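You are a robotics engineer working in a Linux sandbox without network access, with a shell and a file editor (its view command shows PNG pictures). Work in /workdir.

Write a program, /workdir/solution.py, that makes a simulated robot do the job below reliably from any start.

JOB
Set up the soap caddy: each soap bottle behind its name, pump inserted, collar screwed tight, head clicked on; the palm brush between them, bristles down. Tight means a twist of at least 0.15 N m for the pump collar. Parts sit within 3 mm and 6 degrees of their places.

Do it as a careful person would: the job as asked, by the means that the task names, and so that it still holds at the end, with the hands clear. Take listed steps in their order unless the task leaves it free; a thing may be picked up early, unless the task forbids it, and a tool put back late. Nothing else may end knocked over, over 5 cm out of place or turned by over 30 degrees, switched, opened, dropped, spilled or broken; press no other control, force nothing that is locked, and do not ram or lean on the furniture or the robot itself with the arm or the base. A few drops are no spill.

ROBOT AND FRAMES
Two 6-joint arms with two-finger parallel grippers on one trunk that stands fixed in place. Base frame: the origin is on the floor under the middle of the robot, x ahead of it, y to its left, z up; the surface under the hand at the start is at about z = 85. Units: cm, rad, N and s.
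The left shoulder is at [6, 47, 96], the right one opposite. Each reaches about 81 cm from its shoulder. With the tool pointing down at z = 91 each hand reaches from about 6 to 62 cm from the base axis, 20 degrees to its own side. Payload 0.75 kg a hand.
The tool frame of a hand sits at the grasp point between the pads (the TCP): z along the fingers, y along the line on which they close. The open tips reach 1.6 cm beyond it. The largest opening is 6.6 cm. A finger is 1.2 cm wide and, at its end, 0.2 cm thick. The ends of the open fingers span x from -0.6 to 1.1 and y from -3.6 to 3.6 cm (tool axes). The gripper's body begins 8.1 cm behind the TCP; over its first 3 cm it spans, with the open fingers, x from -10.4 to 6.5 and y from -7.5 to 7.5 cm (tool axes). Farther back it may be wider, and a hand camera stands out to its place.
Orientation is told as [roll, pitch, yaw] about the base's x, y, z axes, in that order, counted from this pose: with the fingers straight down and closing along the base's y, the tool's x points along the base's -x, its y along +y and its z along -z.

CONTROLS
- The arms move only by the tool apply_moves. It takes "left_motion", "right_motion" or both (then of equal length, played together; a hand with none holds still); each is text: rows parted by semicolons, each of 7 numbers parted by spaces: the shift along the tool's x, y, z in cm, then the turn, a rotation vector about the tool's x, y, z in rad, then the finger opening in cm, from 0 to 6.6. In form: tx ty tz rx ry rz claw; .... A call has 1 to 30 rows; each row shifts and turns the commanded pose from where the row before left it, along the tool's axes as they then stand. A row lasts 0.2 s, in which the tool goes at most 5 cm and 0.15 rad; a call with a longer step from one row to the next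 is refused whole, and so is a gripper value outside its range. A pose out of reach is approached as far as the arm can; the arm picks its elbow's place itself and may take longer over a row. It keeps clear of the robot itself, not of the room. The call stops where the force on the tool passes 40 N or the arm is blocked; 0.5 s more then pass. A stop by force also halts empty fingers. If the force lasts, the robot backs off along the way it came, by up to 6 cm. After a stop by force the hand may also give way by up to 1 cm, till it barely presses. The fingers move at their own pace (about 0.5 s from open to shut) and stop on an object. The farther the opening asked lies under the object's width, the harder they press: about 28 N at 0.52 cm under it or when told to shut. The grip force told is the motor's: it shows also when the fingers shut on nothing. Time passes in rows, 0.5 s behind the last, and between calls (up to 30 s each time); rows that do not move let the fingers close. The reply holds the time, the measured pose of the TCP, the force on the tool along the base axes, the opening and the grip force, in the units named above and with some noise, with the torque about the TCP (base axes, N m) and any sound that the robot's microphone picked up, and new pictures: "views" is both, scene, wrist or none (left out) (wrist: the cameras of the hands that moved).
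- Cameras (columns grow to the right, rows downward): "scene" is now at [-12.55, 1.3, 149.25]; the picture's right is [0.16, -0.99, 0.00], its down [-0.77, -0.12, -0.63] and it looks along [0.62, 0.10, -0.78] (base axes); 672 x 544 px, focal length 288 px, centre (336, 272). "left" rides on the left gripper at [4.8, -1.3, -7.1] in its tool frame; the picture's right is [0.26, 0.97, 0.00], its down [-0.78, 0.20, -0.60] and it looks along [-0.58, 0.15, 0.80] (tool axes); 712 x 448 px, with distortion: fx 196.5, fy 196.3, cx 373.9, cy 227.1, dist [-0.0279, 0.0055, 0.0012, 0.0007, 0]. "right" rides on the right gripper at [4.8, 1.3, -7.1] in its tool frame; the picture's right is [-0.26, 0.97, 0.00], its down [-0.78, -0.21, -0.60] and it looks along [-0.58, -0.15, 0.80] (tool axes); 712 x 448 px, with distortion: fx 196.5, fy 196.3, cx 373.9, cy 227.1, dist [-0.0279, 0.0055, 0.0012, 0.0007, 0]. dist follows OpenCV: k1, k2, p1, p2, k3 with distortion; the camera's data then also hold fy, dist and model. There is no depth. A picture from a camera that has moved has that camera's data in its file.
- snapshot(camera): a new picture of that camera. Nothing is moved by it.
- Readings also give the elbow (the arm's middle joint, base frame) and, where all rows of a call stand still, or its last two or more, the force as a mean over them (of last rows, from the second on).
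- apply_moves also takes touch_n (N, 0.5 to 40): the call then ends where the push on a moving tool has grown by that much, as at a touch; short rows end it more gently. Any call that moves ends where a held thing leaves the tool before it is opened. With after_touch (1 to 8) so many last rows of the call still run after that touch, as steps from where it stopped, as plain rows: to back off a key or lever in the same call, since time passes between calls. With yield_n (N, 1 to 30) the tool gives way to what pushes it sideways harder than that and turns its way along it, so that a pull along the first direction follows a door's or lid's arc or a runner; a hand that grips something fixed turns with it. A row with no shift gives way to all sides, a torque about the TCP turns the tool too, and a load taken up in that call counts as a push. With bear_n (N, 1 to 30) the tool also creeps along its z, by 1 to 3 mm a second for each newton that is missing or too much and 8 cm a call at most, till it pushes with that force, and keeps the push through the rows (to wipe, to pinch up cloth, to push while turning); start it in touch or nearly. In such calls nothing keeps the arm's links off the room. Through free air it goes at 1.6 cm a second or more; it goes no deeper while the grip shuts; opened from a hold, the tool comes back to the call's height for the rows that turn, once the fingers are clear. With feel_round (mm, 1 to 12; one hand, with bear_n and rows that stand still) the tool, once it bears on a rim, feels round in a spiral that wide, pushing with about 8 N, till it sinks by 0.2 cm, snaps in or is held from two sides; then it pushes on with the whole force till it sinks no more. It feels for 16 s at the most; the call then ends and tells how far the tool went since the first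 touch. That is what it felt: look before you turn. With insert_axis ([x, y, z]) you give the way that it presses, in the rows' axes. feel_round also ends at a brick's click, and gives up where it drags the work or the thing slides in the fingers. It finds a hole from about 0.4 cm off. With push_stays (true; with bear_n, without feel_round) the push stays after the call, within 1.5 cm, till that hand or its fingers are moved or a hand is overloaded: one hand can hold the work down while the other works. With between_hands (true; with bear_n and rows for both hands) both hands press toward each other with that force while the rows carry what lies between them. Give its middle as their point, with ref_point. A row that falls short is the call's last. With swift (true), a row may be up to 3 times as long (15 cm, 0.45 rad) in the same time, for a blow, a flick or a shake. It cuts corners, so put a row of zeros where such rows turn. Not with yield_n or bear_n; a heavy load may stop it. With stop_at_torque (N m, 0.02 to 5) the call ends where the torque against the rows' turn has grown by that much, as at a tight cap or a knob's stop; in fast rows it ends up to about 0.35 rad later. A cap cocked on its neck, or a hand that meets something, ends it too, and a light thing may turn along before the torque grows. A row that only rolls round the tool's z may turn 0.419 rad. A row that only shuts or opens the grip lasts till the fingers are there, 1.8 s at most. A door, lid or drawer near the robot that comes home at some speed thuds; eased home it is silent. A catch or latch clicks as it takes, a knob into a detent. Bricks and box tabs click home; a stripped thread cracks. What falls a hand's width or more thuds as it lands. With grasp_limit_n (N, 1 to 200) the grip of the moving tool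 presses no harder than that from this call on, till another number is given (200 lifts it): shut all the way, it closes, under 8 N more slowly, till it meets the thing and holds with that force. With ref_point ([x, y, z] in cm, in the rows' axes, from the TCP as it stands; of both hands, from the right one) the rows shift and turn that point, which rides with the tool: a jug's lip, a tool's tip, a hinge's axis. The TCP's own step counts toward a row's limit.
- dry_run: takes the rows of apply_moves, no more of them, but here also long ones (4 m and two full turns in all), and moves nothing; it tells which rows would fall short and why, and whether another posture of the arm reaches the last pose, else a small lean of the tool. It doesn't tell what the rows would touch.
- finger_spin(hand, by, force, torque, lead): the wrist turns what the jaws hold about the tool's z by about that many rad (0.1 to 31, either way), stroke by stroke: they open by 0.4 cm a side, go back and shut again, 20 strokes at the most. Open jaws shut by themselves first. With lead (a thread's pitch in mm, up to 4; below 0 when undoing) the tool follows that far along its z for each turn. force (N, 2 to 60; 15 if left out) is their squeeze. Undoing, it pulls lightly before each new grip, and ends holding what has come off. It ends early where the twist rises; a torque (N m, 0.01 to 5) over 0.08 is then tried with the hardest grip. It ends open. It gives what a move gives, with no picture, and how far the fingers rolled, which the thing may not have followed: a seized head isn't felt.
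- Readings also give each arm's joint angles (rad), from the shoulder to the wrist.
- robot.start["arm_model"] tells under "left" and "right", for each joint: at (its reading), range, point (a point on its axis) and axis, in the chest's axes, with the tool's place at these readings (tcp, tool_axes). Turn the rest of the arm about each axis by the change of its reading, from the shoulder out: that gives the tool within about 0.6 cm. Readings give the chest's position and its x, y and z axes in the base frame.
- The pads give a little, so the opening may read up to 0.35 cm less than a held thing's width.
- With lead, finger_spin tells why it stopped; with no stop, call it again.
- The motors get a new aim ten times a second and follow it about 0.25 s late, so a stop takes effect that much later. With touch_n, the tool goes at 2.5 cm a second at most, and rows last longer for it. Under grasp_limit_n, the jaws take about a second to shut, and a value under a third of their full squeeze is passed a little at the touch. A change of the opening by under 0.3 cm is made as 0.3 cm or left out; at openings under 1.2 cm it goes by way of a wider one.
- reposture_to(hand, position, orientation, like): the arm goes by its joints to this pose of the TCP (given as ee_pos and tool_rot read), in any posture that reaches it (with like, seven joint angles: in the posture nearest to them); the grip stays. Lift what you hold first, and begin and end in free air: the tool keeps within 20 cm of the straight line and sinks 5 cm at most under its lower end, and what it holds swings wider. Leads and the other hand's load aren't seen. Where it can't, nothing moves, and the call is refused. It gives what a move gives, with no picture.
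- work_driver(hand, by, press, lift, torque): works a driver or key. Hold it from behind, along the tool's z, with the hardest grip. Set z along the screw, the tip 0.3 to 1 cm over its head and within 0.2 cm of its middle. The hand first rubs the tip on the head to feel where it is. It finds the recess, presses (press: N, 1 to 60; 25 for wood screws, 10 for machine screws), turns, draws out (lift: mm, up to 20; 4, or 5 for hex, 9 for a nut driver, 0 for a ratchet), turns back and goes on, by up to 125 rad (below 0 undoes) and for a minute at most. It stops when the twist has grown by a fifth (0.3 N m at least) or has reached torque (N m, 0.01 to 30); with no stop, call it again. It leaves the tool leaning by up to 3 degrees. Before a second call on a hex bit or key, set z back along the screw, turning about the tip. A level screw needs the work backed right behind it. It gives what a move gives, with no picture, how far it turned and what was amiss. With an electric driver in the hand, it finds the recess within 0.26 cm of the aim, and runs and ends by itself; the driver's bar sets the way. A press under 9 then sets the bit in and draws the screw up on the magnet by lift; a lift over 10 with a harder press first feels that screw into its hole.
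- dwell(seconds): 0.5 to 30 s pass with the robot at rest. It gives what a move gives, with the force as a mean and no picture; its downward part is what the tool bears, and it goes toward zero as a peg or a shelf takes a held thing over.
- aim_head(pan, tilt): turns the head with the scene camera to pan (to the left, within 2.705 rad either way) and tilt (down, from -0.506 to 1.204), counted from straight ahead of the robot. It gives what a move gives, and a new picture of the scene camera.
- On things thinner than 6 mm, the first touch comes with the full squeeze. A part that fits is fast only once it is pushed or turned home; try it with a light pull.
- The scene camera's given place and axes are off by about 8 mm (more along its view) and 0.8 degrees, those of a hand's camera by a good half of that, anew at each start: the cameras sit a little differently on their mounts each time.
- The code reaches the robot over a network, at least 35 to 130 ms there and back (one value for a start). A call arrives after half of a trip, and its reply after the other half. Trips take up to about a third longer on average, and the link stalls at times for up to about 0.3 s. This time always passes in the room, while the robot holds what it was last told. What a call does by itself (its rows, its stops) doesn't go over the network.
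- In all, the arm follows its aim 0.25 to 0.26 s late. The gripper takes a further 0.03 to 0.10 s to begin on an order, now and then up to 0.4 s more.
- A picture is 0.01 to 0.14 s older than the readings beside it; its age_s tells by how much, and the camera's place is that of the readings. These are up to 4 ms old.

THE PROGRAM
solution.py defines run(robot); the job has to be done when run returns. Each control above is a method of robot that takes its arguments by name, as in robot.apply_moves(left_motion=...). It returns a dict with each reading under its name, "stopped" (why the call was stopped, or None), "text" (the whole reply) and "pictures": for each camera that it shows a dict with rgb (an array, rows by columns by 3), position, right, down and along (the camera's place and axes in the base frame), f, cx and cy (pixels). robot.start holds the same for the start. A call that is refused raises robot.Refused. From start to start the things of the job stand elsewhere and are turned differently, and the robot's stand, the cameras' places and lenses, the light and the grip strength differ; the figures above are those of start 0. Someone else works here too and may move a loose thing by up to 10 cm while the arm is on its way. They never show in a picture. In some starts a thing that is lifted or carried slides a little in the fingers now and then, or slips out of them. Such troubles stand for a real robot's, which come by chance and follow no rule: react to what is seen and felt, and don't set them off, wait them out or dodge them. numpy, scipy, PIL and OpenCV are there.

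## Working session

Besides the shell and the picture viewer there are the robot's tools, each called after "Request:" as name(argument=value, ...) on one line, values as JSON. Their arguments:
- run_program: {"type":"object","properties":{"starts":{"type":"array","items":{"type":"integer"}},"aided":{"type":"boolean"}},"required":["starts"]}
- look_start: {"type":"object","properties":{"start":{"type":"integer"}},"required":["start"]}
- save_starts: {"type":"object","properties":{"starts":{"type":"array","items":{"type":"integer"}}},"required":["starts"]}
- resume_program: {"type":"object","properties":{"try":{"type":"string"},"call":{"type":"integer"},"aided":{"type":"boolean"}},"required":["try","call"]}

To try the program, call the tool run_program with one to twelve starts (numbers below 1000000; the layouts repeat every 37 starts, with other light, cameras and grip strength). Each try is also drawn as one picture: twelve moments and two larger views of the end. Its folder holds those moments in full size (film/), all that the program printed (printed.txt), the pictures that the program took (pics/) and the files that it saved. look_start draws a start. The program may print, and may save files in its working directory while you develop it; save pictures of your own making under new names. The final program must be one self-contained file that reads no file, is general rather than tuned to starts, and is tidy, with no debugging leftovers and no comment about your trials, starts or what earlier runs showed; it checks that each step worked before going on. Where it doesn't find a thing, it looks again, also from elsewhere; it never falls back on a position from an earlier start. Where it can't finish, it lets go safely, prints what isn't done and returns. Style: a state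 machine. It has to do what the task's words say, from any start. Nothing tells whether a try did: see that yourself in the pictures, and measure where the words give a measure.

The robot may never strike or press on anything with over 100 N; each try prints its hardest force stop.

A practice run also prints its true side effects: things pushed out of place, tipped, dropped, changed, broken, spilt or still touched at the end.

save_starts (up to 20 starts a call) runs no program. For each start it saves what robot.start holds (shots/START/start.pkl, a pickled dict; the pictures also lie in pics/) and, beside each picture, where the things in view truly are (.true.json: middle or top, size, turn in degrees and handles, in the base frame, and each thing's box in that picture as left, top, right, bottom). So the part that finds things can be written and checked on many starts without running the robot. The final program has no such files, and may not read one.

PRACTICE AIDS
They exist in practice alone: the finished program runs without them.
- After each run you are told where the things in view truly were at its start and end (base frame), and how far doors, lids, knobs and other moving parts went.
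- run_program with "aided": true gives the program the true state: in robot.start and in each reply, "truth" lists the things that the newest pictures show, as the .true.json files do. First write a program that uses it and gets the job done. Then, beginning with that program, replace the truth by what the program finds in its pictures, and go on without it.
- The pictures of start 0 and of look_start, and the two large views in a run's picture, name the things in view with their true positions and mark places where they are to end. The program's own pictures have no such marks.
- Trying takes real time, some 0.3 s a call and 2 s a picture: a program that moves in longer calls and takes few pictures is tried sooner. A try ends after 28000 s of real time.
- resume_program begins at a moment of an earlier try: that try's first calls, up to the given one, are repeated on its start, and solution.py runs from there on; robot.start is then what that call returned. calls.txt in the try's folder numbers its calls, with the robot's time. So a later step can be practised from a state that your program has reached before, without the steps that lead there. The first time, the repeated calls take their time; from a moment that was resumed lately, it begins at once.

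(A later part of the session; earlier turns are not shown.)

```bash
cd /workdir && cat src/e_plan.py
```

```text
# ---------------------------------------------------------------- planning

HAND_BOXES = np.array([[(-0.5, 0, -8.5), (3.5, 7.5, 1.2)], [(4.75, 0, -8.2), (1.75, 2.5, 1.3)],
                       [(-6.7, 0, -11.6), (3.7, 2.2, 1.9)], [(0, 0, -15), (3, 3, 5.3)]])
NEAR_LIMIT, FAR_LIMIT = 32.0, 69.0
BACK_OFF = 8.0
SPINS = np.radians(np.arange(-180, 180, 10))
LEANS = (0.0, 0.25, 0.45, 0.65, 0.85, 1.05, 1.25, 1.45, 1.65)
FALLEN_LEANS = [way * lean for lean in np.arange(0.25, 2.7, 0.2) for way in (1, -1)]


class Grip(NamedTuple):
    """Where and how the fingers take a part."""
    height: float   # of the gripped point on the part's axis
    pad: tuple      # where that point lies in the tool's axes
    width: float    # the opening read while the part is held
    opening: float  # the opening with which the fingers come and go
    lean: float     # the best angle between the tool and the part's axis; None to pinch the part's end faces

    def hold(self, lean):
        axes = leaning(0, lean) if self.lean else about(0, np.sign(lean) * np.pi / 2)
        return Hold(self, self.height * UP - axes @ self.pad, axes)

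    def leans(self, fallen):
        """The leans that are worth trying, each with its cost."""
        if not self.lean:
            return [(0.0, 1), (0.0, -1)]
        return [(1.5 * abs(abs(lean) - self.lean), lean) for lean in (FALLEN_LEANS if fallen else LEANS)]


class Hold(NamedTuple):
    """The pose of the TCP, and the direction of the held thing's top, in the axes of that thing or of its spot."""
    grip: Grip
    point: np.ndarray
    axes: np.ndarray
    top: np.ndarray = UP

    def spun(self, angles):
        return Hold(self.grip, *(about_z(angles) @ part for part in self[1:]))

    def tipped(self, angle):
        """The axes of the held thing when it is tipped about the line on which the fingers close."""
        return turn(-angle * np.sign(self.axes[2, 0]) * self.axes[:, 1])

    def laid(self, axes, shape):
        """The hold as seen from a spot on which the thing rests with these axes."""
        origin = np.r_[axes[:2, 2] * shape.height / 2, (shape.skin @ axes[2]).min()]
        return Hold(self.grip, axes @ self.point - origin, axes @ self.axes, axes[:, 2])

    def tool_on(self, thing):
        return thing.at(self.point), thing.axes @ self.axes

    def thing_at(self, point, axes):
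        return point - axes @ self.axes.T @ self.point, axes @ self.axes.T


BOTTLE_GRIP = Grip(7.8, (0.35, 0, 0.2), 5.0, OPEN, 0.55)
BRACE_GRIP = BOTTLE_GRIP._replace(height=7.3)
COLLAR_GRIP = Grip(1.25, (0.3, 0, 0.8), 3.3, 5.0, 0.35)
FALLEN_BOTTLE_GRIPS = [Grip(height, (0.35, 0, 0.4), 5.0, OPEN, 1.05) for height in (7.0, 4.5, 2.0)] + [
    Grip(10.8, (0.3, 0, 0.6), 2.5, 4.2, 1.05)]
# The first grip of a part is the one with which it can be seated.
GRIPS = {
    "dish bottle": [BOTTLE_GRIP],
    "hand bottle": [BOTTLE_GRIP],
    "insert": [Grip(10.9, (0.3, 0, 0.7), 0.8, 3.2, 0.5)],
    "collar": [COLLAR_GRIP],
    "head": [Grip(1.4, (0.3, 0, 0.7), 2.3, 4.2, 0.35)],
    "brush": [Grip(6.1, (0.3, 0, 0.5), 3.1, 5.0, 0.8)],
    "fallen dish bottle": FALLEN_BOTTLE_GRIPS,
    "fallen hand bottle": FALLEN_BOTTLE_GRIPS,
    "fallen insert": [Grip(10.6, (0.3, 0, 0.9), 0.9, 2.6, 1.05), Grip(7.0, (0.3, 0, 0.9), 1.3, 2.8, 1.55),
                      Grip(3.5, (0.3, 0, 1.2), 0.6, 2.2, 1.55)],
    "fallen collar": [Grip(0.9, (0.3, 0, 0.9), 3.3, 4.8, 0.85), Grip(0.9, (0.3, 0, 1.2), 1.7, 3.2, None)],
    # A fallen head is turned over between the tip of its spout and its back.
    "fallen head": [Grip(1.55, (0.3, side, 0.9), 4.6, 6.2, 0.85) for side in (1.2, -1.2)] + [Grip(1.1, (0.3, 0, 0.9), 2.1, 3.6, None)],
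    "fallen brush": [Grip(6.1, (0.3, 0, 0.6), 3.1, 4.8, 1.05), Grip(2.8, (0.3, 0, 0.5), 4.3, 6.0, 1.25)],
}
# How far a part sinks once it has begun to enter its seat.
DEPTH = {"dish bottle": 2.2, "hand bottle": 2.2, "insert": 8.5, "collar": 4.2, "head": 1.3, "brush": 2.2}


class Approach(NamedTuple):
    """A way to a thing: the arm, its hold before the spin about the thing's axis, and the way back."""
    cost: float
    arm: Arm
    hold: Hold
    spin: float
    away: np.ndarray

    def spun_hold(self):
        return self.hold.spun(self.spin)

    def tool_on(self, thing, back=0.0):
        point, axes = self.spun_hold().tool_on(thing)
        return point + back * self.away, axes


def finger_points(opening):
    sections = [section for near, far, count in zip(FINGER, FINGER[1:], (4, 2, 1, 1, 2))
                for section in np.linspace(near, far, count, endpoint=False)]
    corners = np.array([finger_corners(section, opening, side) for section in sections for side in (-1, 1)])
    return np.concatenate([corners, (corners[:, :2] + corners[:, 2:]) / 2], 1).reshape(-1, 3)


def arm_cloud(arm, joints, opening, load=NOTHING):
    """Points on the hand, its load and the forearm, and the room that each of them needs."""
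    fingers, body = finger_points(opening), np.vstack([box_points(middle, half, 3.0) for middle, half in HAND_BOXES])
    point, axes, pivots, _ = arm.true_chain(joints)
    hand = point[..., None, :] + np.vstack([fingers, body, load]) @ inverse(axes)
    forearm = np.linspace(pivots[..., 3, :], pivots[..., 2, :], 8, axis=-2)
    return np.concatenate([hand, forearm], -2), np.repeat([0.15, 0.7, 0.3, 4.5], [len(fingers), len(body), len(load), 8])


def clearance(arm, joints, opening, obstacles, load=NOTHING, partner=None):
    """Spare room, up to 2 cm, between an arm and the counter, the obstacles and the other arm."""
    cloud, needs = arm_cloud(arm, joints, opening, load)
    distances = np.minimum(cloud[..., 2] - COUNTER + 0.6 * (needs < 0.2), needs + 2)
    for thing in obstacles:
        distances = np.minimum(distances, thing.distance(cloud, needs + 2))
    other, other_needs = partner or arm_cloud(arm.partner, arm.partner.joints, arm.partner.gap)
    near = ((cloud > other.min(0) - 12) & (cloud < other.max(0) + 12)).all(-1)
    gaps, nearest = cKDTree(other).query(cloud[near])
    distances[near] = np.minimum(distances[near], gaps - 1.8 * other_needs[nearest] - 0.2)
    return (distances - needs).min(-1)


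def crowding(room):
    return np.where(room > 0, 3 * ramp(room, 1.2, 0) ** 2, np.inf)


def path_strain(arm, paths):
    """The worst strain along each path; infinite where the wrist would have to flip."""
    smooth = (np.abs(np.diff(paths, axis=-2)).max((-1, -2)) < 0.9) & (np.ptp(np.sign(paths[..., 4]), axis=-1) == 0)
    return np.where(smooth, arm.strain(paths).max(-1), np.inf)


def in_view(arm, joints, points):
    """Which of the points the hand's camera would see past the fingers and their load."""
    position, axes = arm.camera_pose(joints)
    local = (points - position[..., None, :]) @ axes
    return (sample(arm.lens.free, arm.lens.pixels(local)) > 0.99) & (local[..., 2] > 3)


def plan_approach(arm, thing, hold, obstacles, rise, picking):
    """The best way for a hand to come to a thing, or leave it, while the thing can rise straight up."""
    (points, axes), grip = hold.spun(SPINS).tool_on(thing), hold.grip
    best = Approach(np.inf, arm, hold, 0.0, UP)
    for aways in (-axes[..., 2], np.tile(UP, (len(SPINS), 1))):
        shifts = np.stack([BACK_OFF * aways, 0.4 * BACK_OFF * aways, 0 * aways] + [0 * aways + k * rise * UP for k in (0.5, 1)], 1)
        paths = arm.solve(points[:, None] + shifts, np.repeat(axes[:, None], 5, 1))
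        costs = path_strain(arm, paths) + 0.6 * np.abs(paths[:, 2, 3]) + 0.3 * (paths[:, 2, 5] / np.pi) ** 2
        # What is laid down is easier to take again with its top toward the robot.
        costs += 5 * ramp(hold.spun(SPINS).top[:, 0], 0.0, 0.8)
        if picking:
            position, camera = arm.camera_pose(paths[:, :2])
            sight = np.einsum("nki,nkij->nkj", thing.on_axis(grip.height) - position, camera)
            costs += 3 * ramp((sight[..., 1] / sight[..., 2]).min(1), -0.7, -1.0)
            shut = finger_points(grip.width + 1.2) @ inverse(axes) + points[:, None]
            costs += 3 * ramp(thing.distance(shut, 1.0).min(1), 0.2, -0.2)
        if picking and thing.kind == "head" and grip.lean:
            spout = axes[..., 1] @ thing.axes[:, 0]
            costs += crowding(30 * (-spout * np.sign(grip.pad[1]) - 0.96) if grip.pad[1] else 2 * (0.7 - np.abs(spout)))
        hopeful = np.flatnonzero(costs < min(best.cost, 50))
        if len(hopeful):
            room = clearance(arm, paths[hopeful], grip.opening, obstacles).min(1)
            if picking:
                room = np.minimum(room, 3 * clearance(arm, paths[hopeful, :3], grip.opening, thing.family()).min(1))
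            costs = costs[hopeful] + crowding(room)
            if costs.min() < best.cost:
                k = hopeful[np.argmin(costs)]
                best = Approach(float(costs.min()), arm, hold, SPINS[k], aways[k])
    return best


def plan_picks(arms, part, grips, obstacles, rise):
    """For each hand and hold, the hold's cost and a function that works out the best approach to the part."""
    holds = sorted(((cost, grip.hold(lean)) for grip in grips for cost, lean in grip.leans(part.fallen)), key=lambda entry: entry[0])
    return [(cost, cache(partial(plan_approach, arm, part, hold, obstacles, rise, True))) for cost, hold in holds for arm in arms]


def plan_transfer(picks, goal, obstacles, rise, lay=lambda hold: hold):
    """The best of the picks that also lets the same hand put the part at the goal, laid there in a given way."""
    best = Approach(np.inf, None, None, 0.0, UP)
    for cost, pick in picks:
        if cost < best.cost:
            cost += pick().cost
        if cost < best.cost:
            cost += plan_approach(pick().arm, goal, lay(pick().spun_hold()), obstacles, rise, False).cost
        if cost < best.cost:
            best = pick()._replace(cost=cost)
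    return best


def plan_route(arm, goal, obstacles, load=NOTHING):
    """A joint path to the goal, by way of raised postures where the straight one is crowded."""
    def detours(joints):
        point, axes = arm.pose(joints)
        inward = unit((arm.shoulder - point) * [1, 1, 0])
        shifts = np.array([up * UP + back * inward for up, back in ((5, 0), (10, 0), (6, 7), (16, 0), (13, 10), (22, 14))])
        if len(load):
            shifts[:, 0] = np.maximum(shifts[:, 0], min(0, NEAR_LIMIT - point[0]))
        postures = arm.postures(point + shifts, np.tile(axes, (len(shifts), 1, 1)), joints)
        return [joints] + [posture for posture in postures if np.isfinite(arm.strain(posture))]

    routes = [np.array([arm.joints, first, second, goal]) for first, second in product(detours(arm.joints), detours(goal))]
    routes.sort(key=lambda route: np.linalg.norm(np.diff(arm.pose(route)[0], axis=0), axis=1).sum())
    best, best_room = None, -np.inf
    for route in routes:
        path = np.vstack([arm.sweep(a, b) for a, b in zip(route, route[1:]) if np.any(a != b)] or [goal])
        steps = np.vstack([arm.joints, path])
        steps = np.insert(steps, range(1, len(steps)), (steps[1:] + steps[:-1]) / 2, axis=0)
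        points, room = arm.pose(steps)[0], clearance(arm, steps, max(arm.gap, arm.opening), obstacles, load)
        room = np.minimum(room, max(FAR_LIMIT, points[0, 0], points[-1, 0]) + 2 - points[:, 0])
        needed = np.min([room[end] + 0.25 * np.linalg.norm(points - points[end], axis=1) for end in (0, -1)], 0)
        spare = (room - np.minimum(needed, 1.9)).min()
        if spare > best_room:
            best, best_room = path, spare
        if spare > -0.2:
            break
    if best_room < -1.2 or clearance(arm, goal, arm.opening, obstacles, load) < -0.6:
        arm.mishaps.append(goal)
        raise Setback("there is no clear route")
    return best


def plan_views_near(arm, point, axes, marks, obstacles, load):
    """Two postures near a pose from which the camera best fixes the place of the marks."""
    ahead = unit(cross(axes[:, 1], UP))
    frame = np.array([ahead, cross(UP, ahead), UP])
    tilts = (0.0, 0.3) if len(load) else (0.0, 0.35, 0.7)
    grid = np.array(list(product((3, 0, -4, -8, -13), (-7, -3.5, 0, 3.5, 7), (0, 3, 7, 11), tilts)))
    tilted = Rotation.from_rotvec(grid[:, 3:] * frame[1]).as_matrix() @ axes
    postures = arm.postures(point + grid[:, :3] @ frame, tilted)
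    shares = in_view(arm, postures, marks).mean(-1)
    usable = (arm.strain(postures) < 4) & (shares > 0.3)
    if len(load):
        usable &= arm.pose(postures)[0][:, 0] > min(NEAR_LIMIT, point[0] - 1)
    usable[usable] = clearance(arm, postures[usable], arm.gap, obstacles, load) > 0.8
    if not usable.any():
        raise Setback("the seat cannot be seen from nearby")
    postures, shares, offsets = postures[usable], shares[usable], np.linalg.norm(grid[usable] * [1, 1, 1, 15], axis=1)
    sights = marks.mean(0) - arm.camera_pose(postures)[0]
    across = np.eye(3) - unit(sights)[:, :, None] * unit(sights)[:, None]
    knowledge = across * (shares ** 2 / np.maximum((sights ** 2).sum(1), 100))[:, None, None]
    doubt = np.linalg.inv(knowledge[:, None] + knowledge + np.diag([1e-5, 1e-5, 4e-4]))
    burdens = 0.025 * offsets + 0.06 * arm.strain(postures)
    costs = np.sqrt(doubt[..., 0, 0] + doubt[..., 1, 1]) * (1 + burdens[:, None] + burdens)
    pair = sorted(set(np.unravel_index(np.argmin(costs), costs.shape)), key=lambda k: -offsets[k])
    return postures[pair]


def lookouts(arm, marks, obstacles, floor, seed=0):
    """Random postures above a floor from which the camera sees most of the marks, and how much of them."""
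    random, count = np.random.default_rng(seed), 6000
    points = marks.mean(0) * [1, 1, 0] + random.uniform([-24, -18, floor], [16, 18, floor + 9], (count, 3))
    axes = leaning(arm.heading_to(points) + random.uniform(-0.8, 0.8, count), random.uniform(0, 1.1, count),
                   random.choice([0, 1, 2], count) * random.uniform(-1.6, 1.6, count))
    postures = arm.postures(points, axes)
    postures = postures[(arm.strain(postures) < 1.0) & (points[:, 0] > 20) & (np.abs(postures[:, 3]) < 1.3)]
    shares = in_view(arm, postures, marks).mean(-1)
    ample = np.flatnonzero(shares > 0.8 * shares.max(initial=0))[:400]
    postures, shares = postures[ample], shares[ample]
    cloud, needs = arm_cloud(arm, postures, OPEN)
    safe = (cloud[..., 2] - needs > floor - 3).all(1) & (cloud[..., 0] < FAR_LIMIT + 2).all(1) & (shares > 0)
    safe &= clearance(arm, postures, OPEN, obstacles) > 1.9
    return postures[safe], shares[safe]


def spread_out(arm, postures, spot, count):
    """Of the postures, the one that looks most steeply at a spot, and others that see it from far apart."""
    sights = unit(arm.camera_pose(postures)[0] - spot)
    chosen = [np.argmax(sights[:, 2])]
    while len(chosen) < count:
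        chosen.append(np.argmin((sights @ sights[chosen].T).max(1) + (sights[:, 2] < 0.7)))
    return postures[np.unique(chosen)]


def lookout_behind(arm, marks, outward, obstacles):
    """A posture from which the camera sees marks on a face that is turned away from the robot, or None."""
    random, count = np.random.default_rng(0), 4000
    cameras = marks.mean(0) + np.outer(random.uniform(5, 15, count), outward) + random.uniform([0, -9, 14], [0, 9, 22], (count, 3))
    axes = leaning(arm.heading_to(cameras) + random.uniform(-0.7, 0.7, count), random.uniform(0, 1.1, count),
                   random.uniform(-3.0, 3.0, count))
    postures = arm.postures(cameras - axes @ arm.mount()[0], axes)
    merit = in_view(arm, postures, marks).mean(-1) * (unit(cameras - marks.mean(0)) @ outward) * (arm.strain(postures) < 2)
    for k in np.argsort(-merit)[:300]:
        cloud, needs = arm_cloud(arm, postures[k], OPEN)
        low, far = (cloud[:, 2] - needs).min() < COUNTER + 11, cloud[:, 0].max() > FAR_LIMIT + 1
        if merit[k] > 0.15 and not low and not far and clearance(arm, postures[k], OPEN, obstacles) > 1.9:
            return postures[k]
    return None


class Twist(NamedTuple):
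    """How one hand holds a bottle while the other turns its collar, from a first spin to a last."""
    cost: float
    brace: Approach
    turner: Approach
    last_spin: float


def plan_strokes(arm, collar, obstacles, partner):
    """The best approach for turning a collar clockwise beside the other hand, and the spin at which a stroke ends."""
    opening, best = COLLAR_GRIP.opening, (Approach(np.inf, arm, None, 0.0, UP), 0.0)
    spins = arm.heading_to(collar.foot) + np.radians(np.arange(100, -101, -5))
    for lean in (0.0, 0.3, 0.55, 0.8, 1.0, 1.2):
        hold = COLLAR_GRIP.hold(lean)
        points, axes = hold.spun(spins).tool_on(collar)
        postures = arm.postures(points, axes)
        costs = arm.strain(postures) + np.where(np.abs(postures[:, 3]) < 1.45, 0, np.inf)
        hopeful = costs < 3.5
        room = clearance(arm, postures[hopeful], opening, obstacles, partner=partner)
        costs[hopeful], costs[~hopeful] = costs[hopeful] + crowding(room), np.inf
        jumps = np.abs(np.diff(postures, axis=0)).max(1) > 0.3
        for first in np.flatnonzero(np.isfinite(costs)):
            spans = range(first + 6, min(first + 33, len(spins)))
            cost, last = min(((costs[first:k + 1].max() + 45 / (k - first) + 0.5 * lean, k)
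                              for k in spans if not jumps[first:k].any()), default=(np.inf, 0))
            if cost < best[0].cost:
                away = -axes[first, :, 2]
                ways = arm.solve(points[first] + np.outer([0, 3, 6], away), np.tile(axes[first], (3, 1, 1)), postures[first])
                if np.isfinite(path_strain(arm, ways)) and clearance(arm, ways, opening, obstacles, partner=partner).min() > 0:
                    best = Approach(cost, arm, hold, spins[first], away), spins[last]
    return best


def plan_twist(arms, bottle, collar, obstacles):
    """The best way for one hand to hold a bottle from the side while the other screws its collar on."""
    best, upright = Twist(np.inf, None, None, 0.0), Thing(bottle.kind, bottle.foot)
    bare = [thing for thing in obstacles if thing.kind != "collar" or thing not in bottle.family()]
    for arm, lean in product(arms, (1.1, 1.25, 1.4)):
        hold, options = BRACE_GRIP.hold(lean), []
        spins = arm.heading_to(bottle.foot) + np.radians(np.arange(-70, 71, 14))
        for spin, point, axes in zip(spins, *hold.spun(spins).tool_on(upright)):
            path = arm.solve(point - np.outer([7, 3.5, 0], axes[:, 2]), np.tile(axes, (3, 1, 1)))
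            cost = 0.6 * float(path_strain(arm, path))
            if cost < best.cost:
                cost += float(crowding(clearance(arm, path, OPEN, [t for t in obstacles if t is not bottle]).min()))
                options.append((Approach(cost, arm, hold, spin, -axes[:, 2]), path[-1]))
        for brace, posture in sorted(options, key=lambda option: option[0].cost)[:4]:
            if brace.cost + 1.4 < best.cost:
                partner = arm_cloud(arm, posture, BRACE_GRIP.width)
                turner, last_spin = plan_strokes(arm.partner, collar, bare, partner)
                if brace.cost + turner.cost < best.cost:
                    best = Twist(brace.cost + turner.cost, brace, turner, last_spin)
    return best
```

```bash
cd /workdir && cat src/f_scene.py
```

```text
# ---------------------------------------------------------------- what is on the counter

STOCK = {"caddy": 1, "stand": 1, "dish bottle": 1, "hand bottle": 1, "brush": 1, "collar": 2, "head": 2, "insert": 2,
         "scrubber": 1}
WORK_MIDDLE, WORK_EXTENT = np.array([51.5, 8.0, COUNTER]), (24.5, 53.0)
UPRIGHT_YAWS = {"caddy": range(40, 141, 5), "stand": range(0, 180, 10), "head": range(0, 360, 20),
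                "scrubber": range(0, 180, 10)}
LEAST_SCORE = {"caddy": 0.6, "stand": 0.45, "dish bottle": 0.45, "hand bottle": 0.35, "brush": 0.35,
               "collar": 0.6, "head": 0.62, "insert": 0.55, "scrubber": 0.4}
# The ways in which a part comes to rest when it falls: how far it is tipped, and how it is rolled about its axis.
RESTING = {"dish bottle": [(0, 0), (90, 0)], "hand bottle": [(0, 0), (90, 0)], "brush": [(0, 0), (95, 0), (180, 0)],
           "insert": [(84, 0), (105, 0), (66, 0)], "collar": [(0, 0), (90, 0), (180, 0)],
           "head": [(0, 0), (90, 77), (90, -77), (180, 0)]}
STAND_HOLES = [(-2.8, 0, 0.9), (2.8, 0, 0.9)]
ANYHOW = (0.6, 0.6, 0.3, 0.06, 0.06, 0.15)
ON_COUNTER = (0.8, 0.8, 0.08, 0, 0, 0.15)
IN_SEAT = (0.25, 0.25, 0.08, 0.004, 0.004, 0)
IN_FINGERS = (0.1, 0.03, 0.25, 0.02, 0.1, 0.04)
GOOD_SHARE = 0.42


def upright_poses(kind, spot):
    return [Thing(kind, spot, about_z(np.radians(yaw))) for yaw in UPRIGHT_YAWS.get(kind, [0])]


def resting_poses(kind, spot):
    """For each way of resting, the poses in which a fallen thing may lie over a spot."""
    for tip, roll in np.radians(RESTING[kind]):
        yaws = np.radians(range(0, 360, 12)) if np.sin(tip) > 0.1 or kind == "head" else [0.0]
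        poses = [Thing(kind, spot, about_z(yaw) @ about_y(tip) @ about_z(roll), True) for yaw in yaws]
        yield [pose.moved(np.r_[(spot - pose.middle())[:2], spot[2] - pose.at(pose.shape.skin)[:, 2].min()]) for pose in poses]


class Place(NamedTuple):
    """Where a part's foot goes: a point of the thing that takes it, or a spot on the counter with the part's axes there."""
    base: Thing
    point: np.ndarray
    attitude: np.ndarray = np.eye(3)

    def foot(self):
        return self.base.at(self.point) if self.base else self.point


class Scene:
    """The things that rest on the counter, what they carry, the thing in a hand, and parts that have to be sought."""

    def __init__(self):
        self.loose, self.held, self.missing = [], None, []

    def things(self, without=None):
        left_out = without.family() if without else []
        return [thing for root in self.loose for thing in root.family() if thing not in left_out]

    def all_of(self, kind):
        roots = self.loose + self.missing + ([self.held] if self.held else [])
        return [thing for root in roots for thing in root.family() if thing.kind == kind]

    def one(self, kind):
        return next(iter(self.all_of(kind)), None)

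    def lineage(self, thing):
        """The things that carry a thing, from the counter up, and the thing itself."""
        return [carrier for carrier in self.things() if thing in carrier.family()]

    def remove(self, thing):
        carriers = self.lineage(thing)
        (carriers[-2].carries if len(carriers) > 1 else self.loose).remove(thing)

    def lose(self, part):
        """Note that a part has to be sought, starting from where it was last."""
        if part is self.held:
            self.held = None
        else:
            self.remove(part)
        self.missing.append(part)

    def regain(self, part, pose, seats):
        """Note where a missing part is; it may be in one of the seats."""
        part.place(pose.foot, pose.axes)
        part.fallen = part.tilt() > 0.2
        if not part.fallen:
            part.straighten(part.foot)
        self.missing.remove(part)
        for seat in seats:
            if norm(part.foot - seat.foot()) < 1.0 and not part.fallen:
                return seat.base.take(part, seat.point)
        self.loose.append(part)

    def others(self, thing):
        return [other for other in self.things() if other is not thing]

    def match(self, thing, view, radius):
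        """Search round a thing's place. Returns the best score, the pose there, and how much of it should show."""
        wide = radius > 5
        free = uncovered(view, self.things(thing) if wide else self.others(thing))
        expected = (sample(free, view.project(thing.outline(view)[0])) > 0.5).mean()
        if thing.kind == "head":
            turns = np.radians(range(-180, 180, 20))
        elif len(thing.shape.boxes) or thing.tilt() > 0.5:
            turns = np.radians(range(-48, 49, 6) if wide else range(-12, 13, 4))
        else:
            turns = [0.0]
        found = search(view, free, [thing.moved(rotation=about_z(angle)) for angle in turns], (radius, radius))
        return (*(found[0] if found else (0.0, thing)), expected)

    def discover(self, kind, view, spot, extent):
        """Add the things of a kind that stand upright in a view and are not known yet. Inserts come with their stand."""
        missing = STOCK[kind] - len(self.all_of(kind))
        if missing <= 0 or kind == "insert":
            return
        found = [thing for score, thing in search(view, uncovered(view, self.things()), upright_poses(kind, spot), extent)
                 if score > LEAST_SCORE[kind] and self.plausible(thing)]
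        self.loose += found[:missing]
        if found and kind == "stand":
            for hole in STAND_HOLES[:STOCK["insert"] - len(self.all_of("insert"))]:
                found[0].take(Thing("insert", hole), hole)

    def plausible(self, thing):
        skin = thing.at(thing.shape.skin)
        return all(other.distance(skin, 0.0).min() > -0.9 for other in self.things(thing))

    def take_stock(self, view):
        """Bring the known things up to date from a wide view, and add those that are missing."""
        for thing in sorted(self.loose, key=lambda thing: list(STOCK).index(thing.kind)):
            score, _, expected = self.match(thing, view, 1.6)
            if not thing.fallen and expected > 0.3 and score < 0.75 * expected * LEAST_SCORE[thing.kind]:
                score, pose, _ = self.match(thing, view, 12.0)
                if score > LEAST_SCORE[thing.kind] * (0.7 if thing.carries else 1.0):
                    thing.place(pose.foot, pose.axes)
                elif expected > 0.8 and not thing.carries and thing.kind != "caddy":
                    self.loose.remove(thing)
        for kind in STOCK:
            self.discover(kind, view, WORK_MIDDLE, WORK_EXTENT)

    def guesses(self, kind, view, spot, extent):
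        """Scored poses in which a part may have come to rest round a spot, the best three for each way of resting."""
        free = uncovered(view, self.things())
        return [found for trials in resting_poses(kind, spot) for found in search(view, free, trials, extent)[:3]]

    def identify(self, part, views, spot, extent, seats):
        """The pose of a missing part round a spot, or in one of the seats, that the views bear out best, and how well."""
        others = self.things()
        poses = [pose for view in views for _, pose in self.guesses(part.kind, view, spot, (extent, extent))]
        poses.sort(key=lambda pose: -support(pose, views, others))
        poses = [fit(pose, views, others, ANYHOW)[1] for pose in poses[:12]]
        poses += [fit(pose.moved(rotation=turn(np.pi * pose.axes[:, 0])), views, others, ANYHOW)[1] for pose in poses[:4]]
        poses = [pose for pose in poses if self.plausible(pose)]
        poses += [fit(pose, views, others, IN_SEAT)[1] for seat in seats for pose in upright_poses(part.kind, seat.foot())]
        return max(((support(pose, views, others) + 0.03 * pose.axes[:, 2] @ part.axes[:, 2], pose) for pose in poses),
                   key=lambda result: result[0], default=(0.0, part))

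    def refine(self, thing, view):
        """Mend a thing's place a little by one more close view."""
        share, pose = fit(thing, [view], self.others(thing), (0.08, 0.08, 0.02, 0, 0, 0.002), reaches=(5, 3, 2, 2))
        if share > GOOD_SHARE:
            thing.place(pose.foot, pose.axes)

    def locate(self, thing, views):
        """Fit a thing, and those that carry it, to close views. Returns whether it is there."""
        root, *carried = self.lineage(thing)
        share, pose = fit(root, views, self.others(root), ON_COUNTER, reaches=(8, 5, 4, 3, 2, 2))
        for radius, enough in ((2.5, 0.7), (12.0, GOOD_SHARE)):
            if share < enough:
                score, start, expected = self.match(root, views[-1], radius)
                if score > 0.2 and (expected > 0.3 or root is thing):
                    recent = views if norm(start.foot - root.foot) < 2.5 else views[-1:]
                    other_share, other_pose = fit(start, recent, self.things(root), ON_COUNTER)
                    if other_share > max(share + 0.08, GOOD_SHARE):
                        share, pose = other_share, other_pose
        for member, inner in zip([root] + carried, carried + [None]):
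            if share > GOOD_SHARE * 0.8:
                member.place(pose.foot, pose.axes)
            if inner:
                share, pose = max((fit(inner, views, self.others(inner), IN_SEAT, reaches=(first, 6, 4, 3, 2, 2)) for first in (6, 14)),
                                  key=lambda result: result[0])
        return share > GOOD_SHARE * 0.8

    def free_spots(self, view, room, near):
        """Spots on the counter with bare room around them: first those that are roomy and near a point, well apart."""
        spots = np.array(list(product(np.arange(33, 56, 1.5), np.arange(-30, 41, 1.5), [COUNTER])))
        discs = spots[:, None] + np.vstack([circle(0, radius, np.linspace(0, 6.2, 20)) for radius in np.linspace(0.8, room, 4)])
        rooms = cKDTree(np.vstack([thing.at(thing.shape.skin)[:, :2] for thing in self.things()])).query(spots[:, :2])[0]
        bare, chosen = (sample(view.colour, view.project(discs)).max((1, 2)) < 105) & (rooms > room), []
        for spot in spots[bare][np.argsort((np.linalg.norm(spots[:, :2] - near, axis=1) - 4 * np.minimum(rooms, 10))[bare])]:
            if all(norm(spot - other) > 4 for other in chosen):
                chosen.append(spot)
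        return chosen


HOLE_SPACING = 7.5
NAMES_READ = 0.12


def name_evidence(view, caddy, others):
    """Above zero if the green name shows at the caddy's +x end or the orange one at its -x end, below if swapped."""
    eye, evidence = caddy.local(view.position), 0.0
    face, ratio = np.sign(eye[1]) * 3.5, np.log((view.colour[..., 0] + 4) / (view.colour[..., 1] + 4))
    free = uncovered(view, [other for other in others if norm(other.middle() - view.position) < norm(caddy.foot - view.position) + 5])
    for end in (1, -1):
        patch = view.project(caddy.at([[end * x, face, z] for x in np.arange(4.0, 10.6, 0.1) for z in np.linspace(1.0, 2.0, 5)]))
        lettered, seen = np.repeat(np.abs(np.arange(4.0, 10.6, 0.1) - HOLE_SPACING) < 2.1, 5), sample(free, patch) > 0.99
        facing = unit(eye - [end * HOLE_SPACING, face, 1.5])[1] * np.sign(face)
        if facing > 0.25 and seen[lettered].mean() > 0.6 and seen[~lettered].mean() > 0.3:
            tinge = sample(ratio, patch)[seen & lettered].mean() - np.median(sample(ratio, patch)[seen & ~lettered])
            evidence -= end * np.sign(tinge) * np.clip(abs(tinge) - 0.03, 0, 0.15)
    return evidence
```

```bash
cd /workdir && sed -n 1,350p src/g_job.py
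```

```text
# ---------------------------------------------------------------- the job

BOTTLES = ("dish bottle", "hand bottle")
CADDY_FLOOR = 0.8
# How high the foot of a seated part lies over the foot of the insert or bottle that takes it.
SEAT_HEIGHT = {"insert": 3.1, "collar": 7.9, "head": 10.8}
THREAD_TRAVEL, THREAD_TURN = 0.6, 4 * np.pi
CLICK_TRAVEL = 0.6
CLICK_PUSHES = (15, 20, 25, 30, 35)
GIVE = 0.9
TWIST_WANTED = 0.28
MOST_SETBACKS = 8
STANDING, LYING = (0.0, 0.2), (1.57, 1.8)
WITHIN_REACH = np.array([39.0, 0.0])
HOPEFUL, CONVINCING = 0.3, 0.4


class State(Enum):
    FIND_CADDY = auto()
    CALIBRATE = auto()
    READ_NAMES = auto()
    SURVEY = auto()
    CHOOSE = auto()
    SEEK = auto()
    PLAN = auto()
    PICK = auto()
    CARRY = auto()
    SEAT = auto()
    LET_GO = auto()
    BRACE = auto()
    SCREW = auto()
    CLICK = auto()
    RECOVER = auto()
    FINISH = auto()
    DONE = auto()


class Step(NamedTuple):
    action: str
    kind: str
    bottle: str = ""

    def __str__(self):
        return f"{self.action} the {self.kind}" + (f" of the {self.bottle}" if self.bottle not in ("", self.kind) else "")


def collar_on(bottle, share=1.0):
    """A collar that is screwed on to a bottle by a share of its thread."""
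    return Thing("collar", bottle.foot + (SEAT_HEIGHT["insert"] + SEAT_HEIGHT["collar"] - share * THREAD_TRAVEL) * UP)


class Job:
    """The state machine. Each state has a method of its name, which returns the next state."""

    def __init__(self, robot):
        self.robot, self.scene = robot, Scene()
        self.arms = left, right = Arm(robot, "left"), Arm(robot, "right")
        left.partner, right.partner = right, left
        self.head_camera = self.overview = None
        self.holes, self.steps, self.step, self.setbacks = {}, [], None, Counter()
        # The part in transfer, its place, the way to either, its hold, and its likeness while that hold is known.
        self.part = self.place = self.way = self.hold = self.likeness = self.twist = None

    def run(self, state=State.FIND_CADDY):
        while state is not State.DONE:
            try:
                state = getattr(self, state.name.lower())()
            except (Setback, self.robot.Refused) as setback:
                print(f"Setback in {state.name}: {setback}")
                self.setbacks[self.step] += 1
                state = State.FINISH if self.setbacks[self.step] > MOST_SETBACKS + 4 else State.RECOVER

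    # Knowledge

    def base_of(self, step):
        """The thing that takes the step's part, if it is ready for it."""
        if step.kind not in SEAT_HEIGHT:
            return self.scene.one("caddy")
        bottle = self.scene.one(step.bottle)
        return bottle and bottle.part(step.bottle if step.kind == "insert" else "insert")

    def seated(self, step):
        base = self.base_of(step)
        return base and base.part(step.kind)

    def is_done(self, step):
        part = self.seated(step)
        return bool(part) and not part.set_aside and (step.action == "seat" or part.fast)

    def seat_of(self, step):
        if step.kind in SEAT_HEIGHT:
            return Place(self.base_of(step), SEAT_HEIGHT[step.kind] * UP)
        return Place(self.base_of(step), np.array([self.holes[step.kind], 0, CADDY_FLOOR]))

    def goal(self):
        """The part, upright where it is to be put."""
        return Thing(self.part.kind, self.place.foot())

    def free_seats(self, kinds):
        """The empty places that take parts of these kinds."""
        seats = [self.seat_of(step) for step in self.steps if step.action == "seat" and step.kind in kinds]
        seats += [Place(stand, hole) for stand in self.scene.all_of("stand") for hole in STAND_HOLES if "insert" in kinds]
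        return [seat for seat in seats if seat.base in self.scene.things()
                and all(norm(seat.point - part.seat) > 1.5 for part in seat.base.carries)]

    def final_hold(self):
        """The hold as seen from the part's place. If it is not known, the fingers go down to just over the counter."""
        if not self.likeness:
            return Hold(self.hold.grip, 2.8 * UP, leaning(0, 0.5))
        return self.hold.laid(self.place.attitude, self.part.shape)

    def entry_depth(self):
        if not self.likeness:
            return self.part.shape.height
        return DEPTH[self.part.kind] if self.place.base else 0.0

    def rise_of(self, part):
        return DEPTH[part.kind] + 1.5 if part not in self.scene.loose else 3.0

    # Motion

    def load_of(self, arm):
        """Points on what the hand carries, in its own axes."""
        if not self.scene.held or arm is not self.way.arm:
            return NOTHING
        point, axes = self.hold.tool_on(self.scene.held)
        return (np.vstack([thing.at(thing.shape.skin) for thing in self.scene.held.family()]) - point) @ axes

    def go(self, arm, posture):
        with suppress(Shortfall):
            return arm.travel(plan_route(arm, posture, self.scene.things(), self.load_of(arm)))
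        arm.travel(plan_route(arm, posture, self.scene.things(), self.load_of(arm)))

    def park(self, arm):
        """Take an empty hand out of the way."""
        point = np.array([33.0, 42.0 * arm.side, 116.0])
        if norm(arm.pose()[0] - point) > 3 and not len(self.load_of(arm)):
            self.go(arm, arm.postures(point, leaning(arm.heading_to(point), 0.3)))

    def back_away(self, arm, away, distance=6.0):
        point, axes = arm.pose()
        arm.follow(arm.line(point + distance * away, axes, step=1.5))

    def lower(self, arm, point, axes):
        """Lower the tool in short steps till something holds it up. Returns how far above the point that is."""
        arm.anchor()
        level = arm.pose()[0][2]
        while level > point[2] - GIVE and arm.pose()[0][2] - level < GIVE:
            level = max(level - 0.7, point[2] - GIVE - 0.01)
            arm.follow(arm.line(np.r_[point[:2], level], axes, arm.goal, 0.35), rest=1, touching=True)
        return arm.pose()[0][2] - point[2]

    def press(self, arm):
        """Bear down harder and harder till a snap is heard."""
        for push in CLICK_PUSHES:
            if "snap" not in arm.heard:
                point, axes = arm.pose()
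                arm.follow(arm.line(point, axes, arm.goal).repeat(2, 0), rest=2, touching=True, push=push)
        return "snap" in arm.heard

    # Seeing

    def head_view(self):
        view = View(self.robot.snapshot(camera="scene")["pictures"]["scene"])
        view.position, view.axes = self.head_camera or (view.position, view.axes)
        for arm in self.arms:
            cloud, needs = arm_cloud(arm, arm.joints, arm.gap, self.load_of(arm))
            view.free[view.cover(cloud[needs < 1], 3) | view.cover(cloud[needs > 1], 20)] = 0
        return view

    def look(self, arm):
        """A hand's view; what the hand holds is checked in it and then struck from it."""
        view = arm.look()
        if len(self.load_of(arm)):
            self.check_hold(arm, view)
            view.free = uncovered(view, self.scene.held.family())
        return view

    def check_hold(self, arm, view):
        """Make sure that the part is still in the hand, and find its new pose if it has slid."""
        part, (point, axes) = self.scene.held, arm.pose()
        if arm.gap < SHUT:
            raise Setback(f"the {part.kind} is no longer in the hand")
        part.place(*self.hold.thing_at(point, axes))
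        if not self.likeness:
            return
        pivot, held = self.hold.grip.height, self.likeness
        frame = np.c_[cross(axes[:, 1], UP), axes[:, 1], UP]
        held.place(part.foot, part.axes)
        results = [(fit(held, [view], (), np.zeros(6), reaches=(2,))[0] + 0.18, held)]
        for sunk, swing in product((0.0, 0.4, 0.9), (0.0, -0.15, 0.15)) if results[0][0] < 1 else ():
            start = held.moved(-sunk * UP, turn(swing * axes[:, 1]), pivot)
            share, pose = fit(start, [view], (), IN_FINGERS, frame, pivot, (9, 6, 4, 3, 2, 2))
            results.append((share - 0.6 * norm(turn_vector(pose.axes @ held.axes.T)), pose))
        share, pose = max(results, key=lambda result: result[0])
        if share < 0.45 or abs(arm.gap - self.hold.grip.width) > 0.7:
            self.likeness = None
            raise Setback(f"the {part.kind} has slid far in the fingers")
        part.place(pose.foot, pose.axes)
        self.hold = Hold(self.hold.grip, part.local(point), part.axes.T @ axes)

    def watch(self, arm, thing, point, axes):
        """Fix a thing's place from two postures near a pose. Returns the views, or None if it is not there."""
        skin, views = thing.shape.skin, []
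        marks = thing.at(skin[(skin[:, 2] > thing.shape.height - 3.4) | thing.fallen])
        for posture in plan_views_near(arm, point, axes, marks, self.scene.things(), self.load_of(arm)):
            self.go(arm, posture)
            views.append(self.look(arm))
            before = thing.middle()
            found = self.scene.locate(thing, views)
            if found and norm(thing.middle() - before) > 2.5:
                return views[-1:]
        return views if found else None

    # States: getting ready

    def find_caddy(self):
        for arm in self.arms:
            arm.opening = OPEN
            self.park(arm)
        for spot in ((45, 8), (50, 25), (50, -10)):
            offset = np.r_[spot, COUNTER] - self.robot.start["pictures"]["scene"]["position"]
            reply = self.robot.aim_head(pan=float(np.arctan2(offset[1], offset[0])), tilt=float(np.arcsin(-unit(offset)[2])))
            self.scene, self.head_camera = Scene(), None
            self.scene.take_stock(View(reply["pictures"]["scene"]))
            if self.scene.one("caddy"):
                return State.CALIBRATE
        raise Setback("the caddy is not in sight")

    def calibrate(self):
        caddy = self.scene.one("caddy")
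        marks, views = caddy.at(box_points(*caddy.shape.boxes[0], 4.0)), []
        for arm in self.arms:
            postures, _ = lookouts(arm, marks, self.scene.things(), COUNTER + 19, self.setbacks[None])
            for posture in telling_postures(arm, postures, marks, 9):
                self.go(arm, posture)
                views.append(arm.look())
            self.park(arm)
        self.name_views = Calibration(self.arms, caddy, views).solve()
        if min(sum(view.arm is arm for view in self.name_views) for arm in self.arms) < 7:
            for arm in self.arms:
                arm.errors = np.zeros(15)
            raise Setback("the views of the caddy do not agree")
        view = self.head_view()
        if lock_on_caddy(view, caddy) < 0.5:
            raise Setback("the caddy is not where the hands saw it")
        self.head_camera = view.position, view.axes
        self.scene.loose = [caddy]
        self.scene.take_stock(view)
        return State.READ_NAMES

    def read_names(self):
        caddy = self.scene.one("caddy")
        votes = [name_evidence(view, caddy, self.scene.others(caddy)) for view in self.name_views]
        far_side = np.sign(caddy.axes[0, 1]) * 3.5
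        for arm, end in product(self.arms, (HOLE_SPACING, -HOLE_SPACING)):
            if abs(np.sum(votes)) < NAMES_READ:
                marks = caddy.at([[end + x, far_side, 1.5] for x in np.linspace(-2.5, 2.5, 9)])
                posture = lookout_behind(arm, marks, np.sign(far_side) * caddy.axes[:, 1], self.scene.things())
                if posture is not None:
                    self.park(arm.partner)
                    self.go(arm, posture)
                    view = arm.look()
                    self.scene.locate(caddy, [view])
                    votes.append(name_evidence(view, caddy, self.scene.others(caddy)))
        if abs(np.sum(votes)) < NAMES_READ:
            raise Setback("the names on the caddy cannot be read")
        dish_end = np.sign(np.sum(votes)) * HOLE_SPACING
        self.holes = {"dish bottle": dish_end, "hand bottle": -dish_end, "brush": 0.0}
        bottles = sorted(BOTTLES, key=lambda kind: -caddy.at([self.holes[kind], 0, 0])[1])
        for bottle in bottles:
            self.steps += [Step("seat", bottle, bottle), Step("seat", "insert", bottle),
                           Step("seat", "collar", bottle), Step("tighten", "collar", bottle)]
        self.steps += [Step(action, "head", bottle) for bottle in bottles for action in ("seat", "click")]
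        self.steps.append(Step("seat", "brush"))
        return State.SURVEY

    def survey(self):
        for arm in self.arms:
            self.park(arm)
        self.overview = self.head_view()
        self.scene.take_stock(self.overview)
        return State.CARRY if self.scene.held else State.CHOOSE

    # States: deciding

    def open_steps(self):
        """The steps that can be taken, in order. A bottle that was taken out for its collar waits for that."""
        blocked = set()
        for step in self.steps:
            bottle = self.scene.one(step.bottle)
            waits = (step.kind == step.bottle and bottle and bottle.set_aside
                     and not any(self.given_up(other) for other in self.steps if other.bottle == step.bottle)
                     and not self.is_done(Step("tighten", "collar", step.bottle)))
            if self.is_done(step) or waits:
                continue
            if self.given_up(step) or (step.bottle in blocked and step.kind != step.bottle):
                blocked.add(step.bottle)
            else:
                yield step

    def given_up(self, step):
        return self.setbacks[step] >= MOST_SETBACKS

    def choose(self):
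        self.step = next(self.open_steps(), None)
        if self.step is None:
            return State.FINISH
        if self.scene.missing:
            return State.SEEK
        if self.step.action == "click":
            return State.CLICK
        if self.step.kind == "collar":
            bottle = self.scene.one(self.step.bottle)
            self.twist = plan_twist(self.arms, bottle, collar_on(bottle), self.scene.things())
            if self.twist.cost > (50 if bottle.set_aside else 10.5):
                return self.set_aside(bottle)
            if self.step.action == "tighten":
                return State.BRACE
        return State.PLAN

    def spare_parts(self):
        return [part for part in self.scene.all_of(self.step.kind)
                if part.set_aside or self.scene.lineage(part)[0].kind in (part.kind, "stand")]

    def plan(self):
        parts = [part for part in self.spare_parts() if part.fallen] or self.spare_parts()
        if not parts:
            self.scene.missing.append(Thing(self.step.kind, WORK_MIDDLE))
            return State.SEEK
        if parts[0].fallen and self.step.kind != "insert":
            return self.turn_over(parts[0])
        way, part = min(((self.way_to_seat(part, self.scene.things(part), self.rise_of(part)), part) for part in parts),
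                        key=lambda entry: entry[0].cost + 0.02 * norm(entry[1].foot - self.seat_of(self.step).foot()))
        if way.cost < 9:
            return self.begin(part, way, self.seat_of(self.step))
        if part.fallen:
            return self.turn_over(part)
        return self.set_aside(self.scene.one(self.step.bottle) if part.kind == "insert" else part)

    def begin(self, part, way, place):
        self.part, self.way, self.place = part, way, place
        return State.PICK

    def way_to_seat(self, part, obstacles, rise):
        picks = plan_picks(self.arms, part, part.entry_in(GRIPS)[:1], obstacles, rise)
        return plan_transfer(picks, Thing(part.kind, self.seat_of(self.step).foot()), obstacles, DEPTH[part.kind] + 1.5)
```

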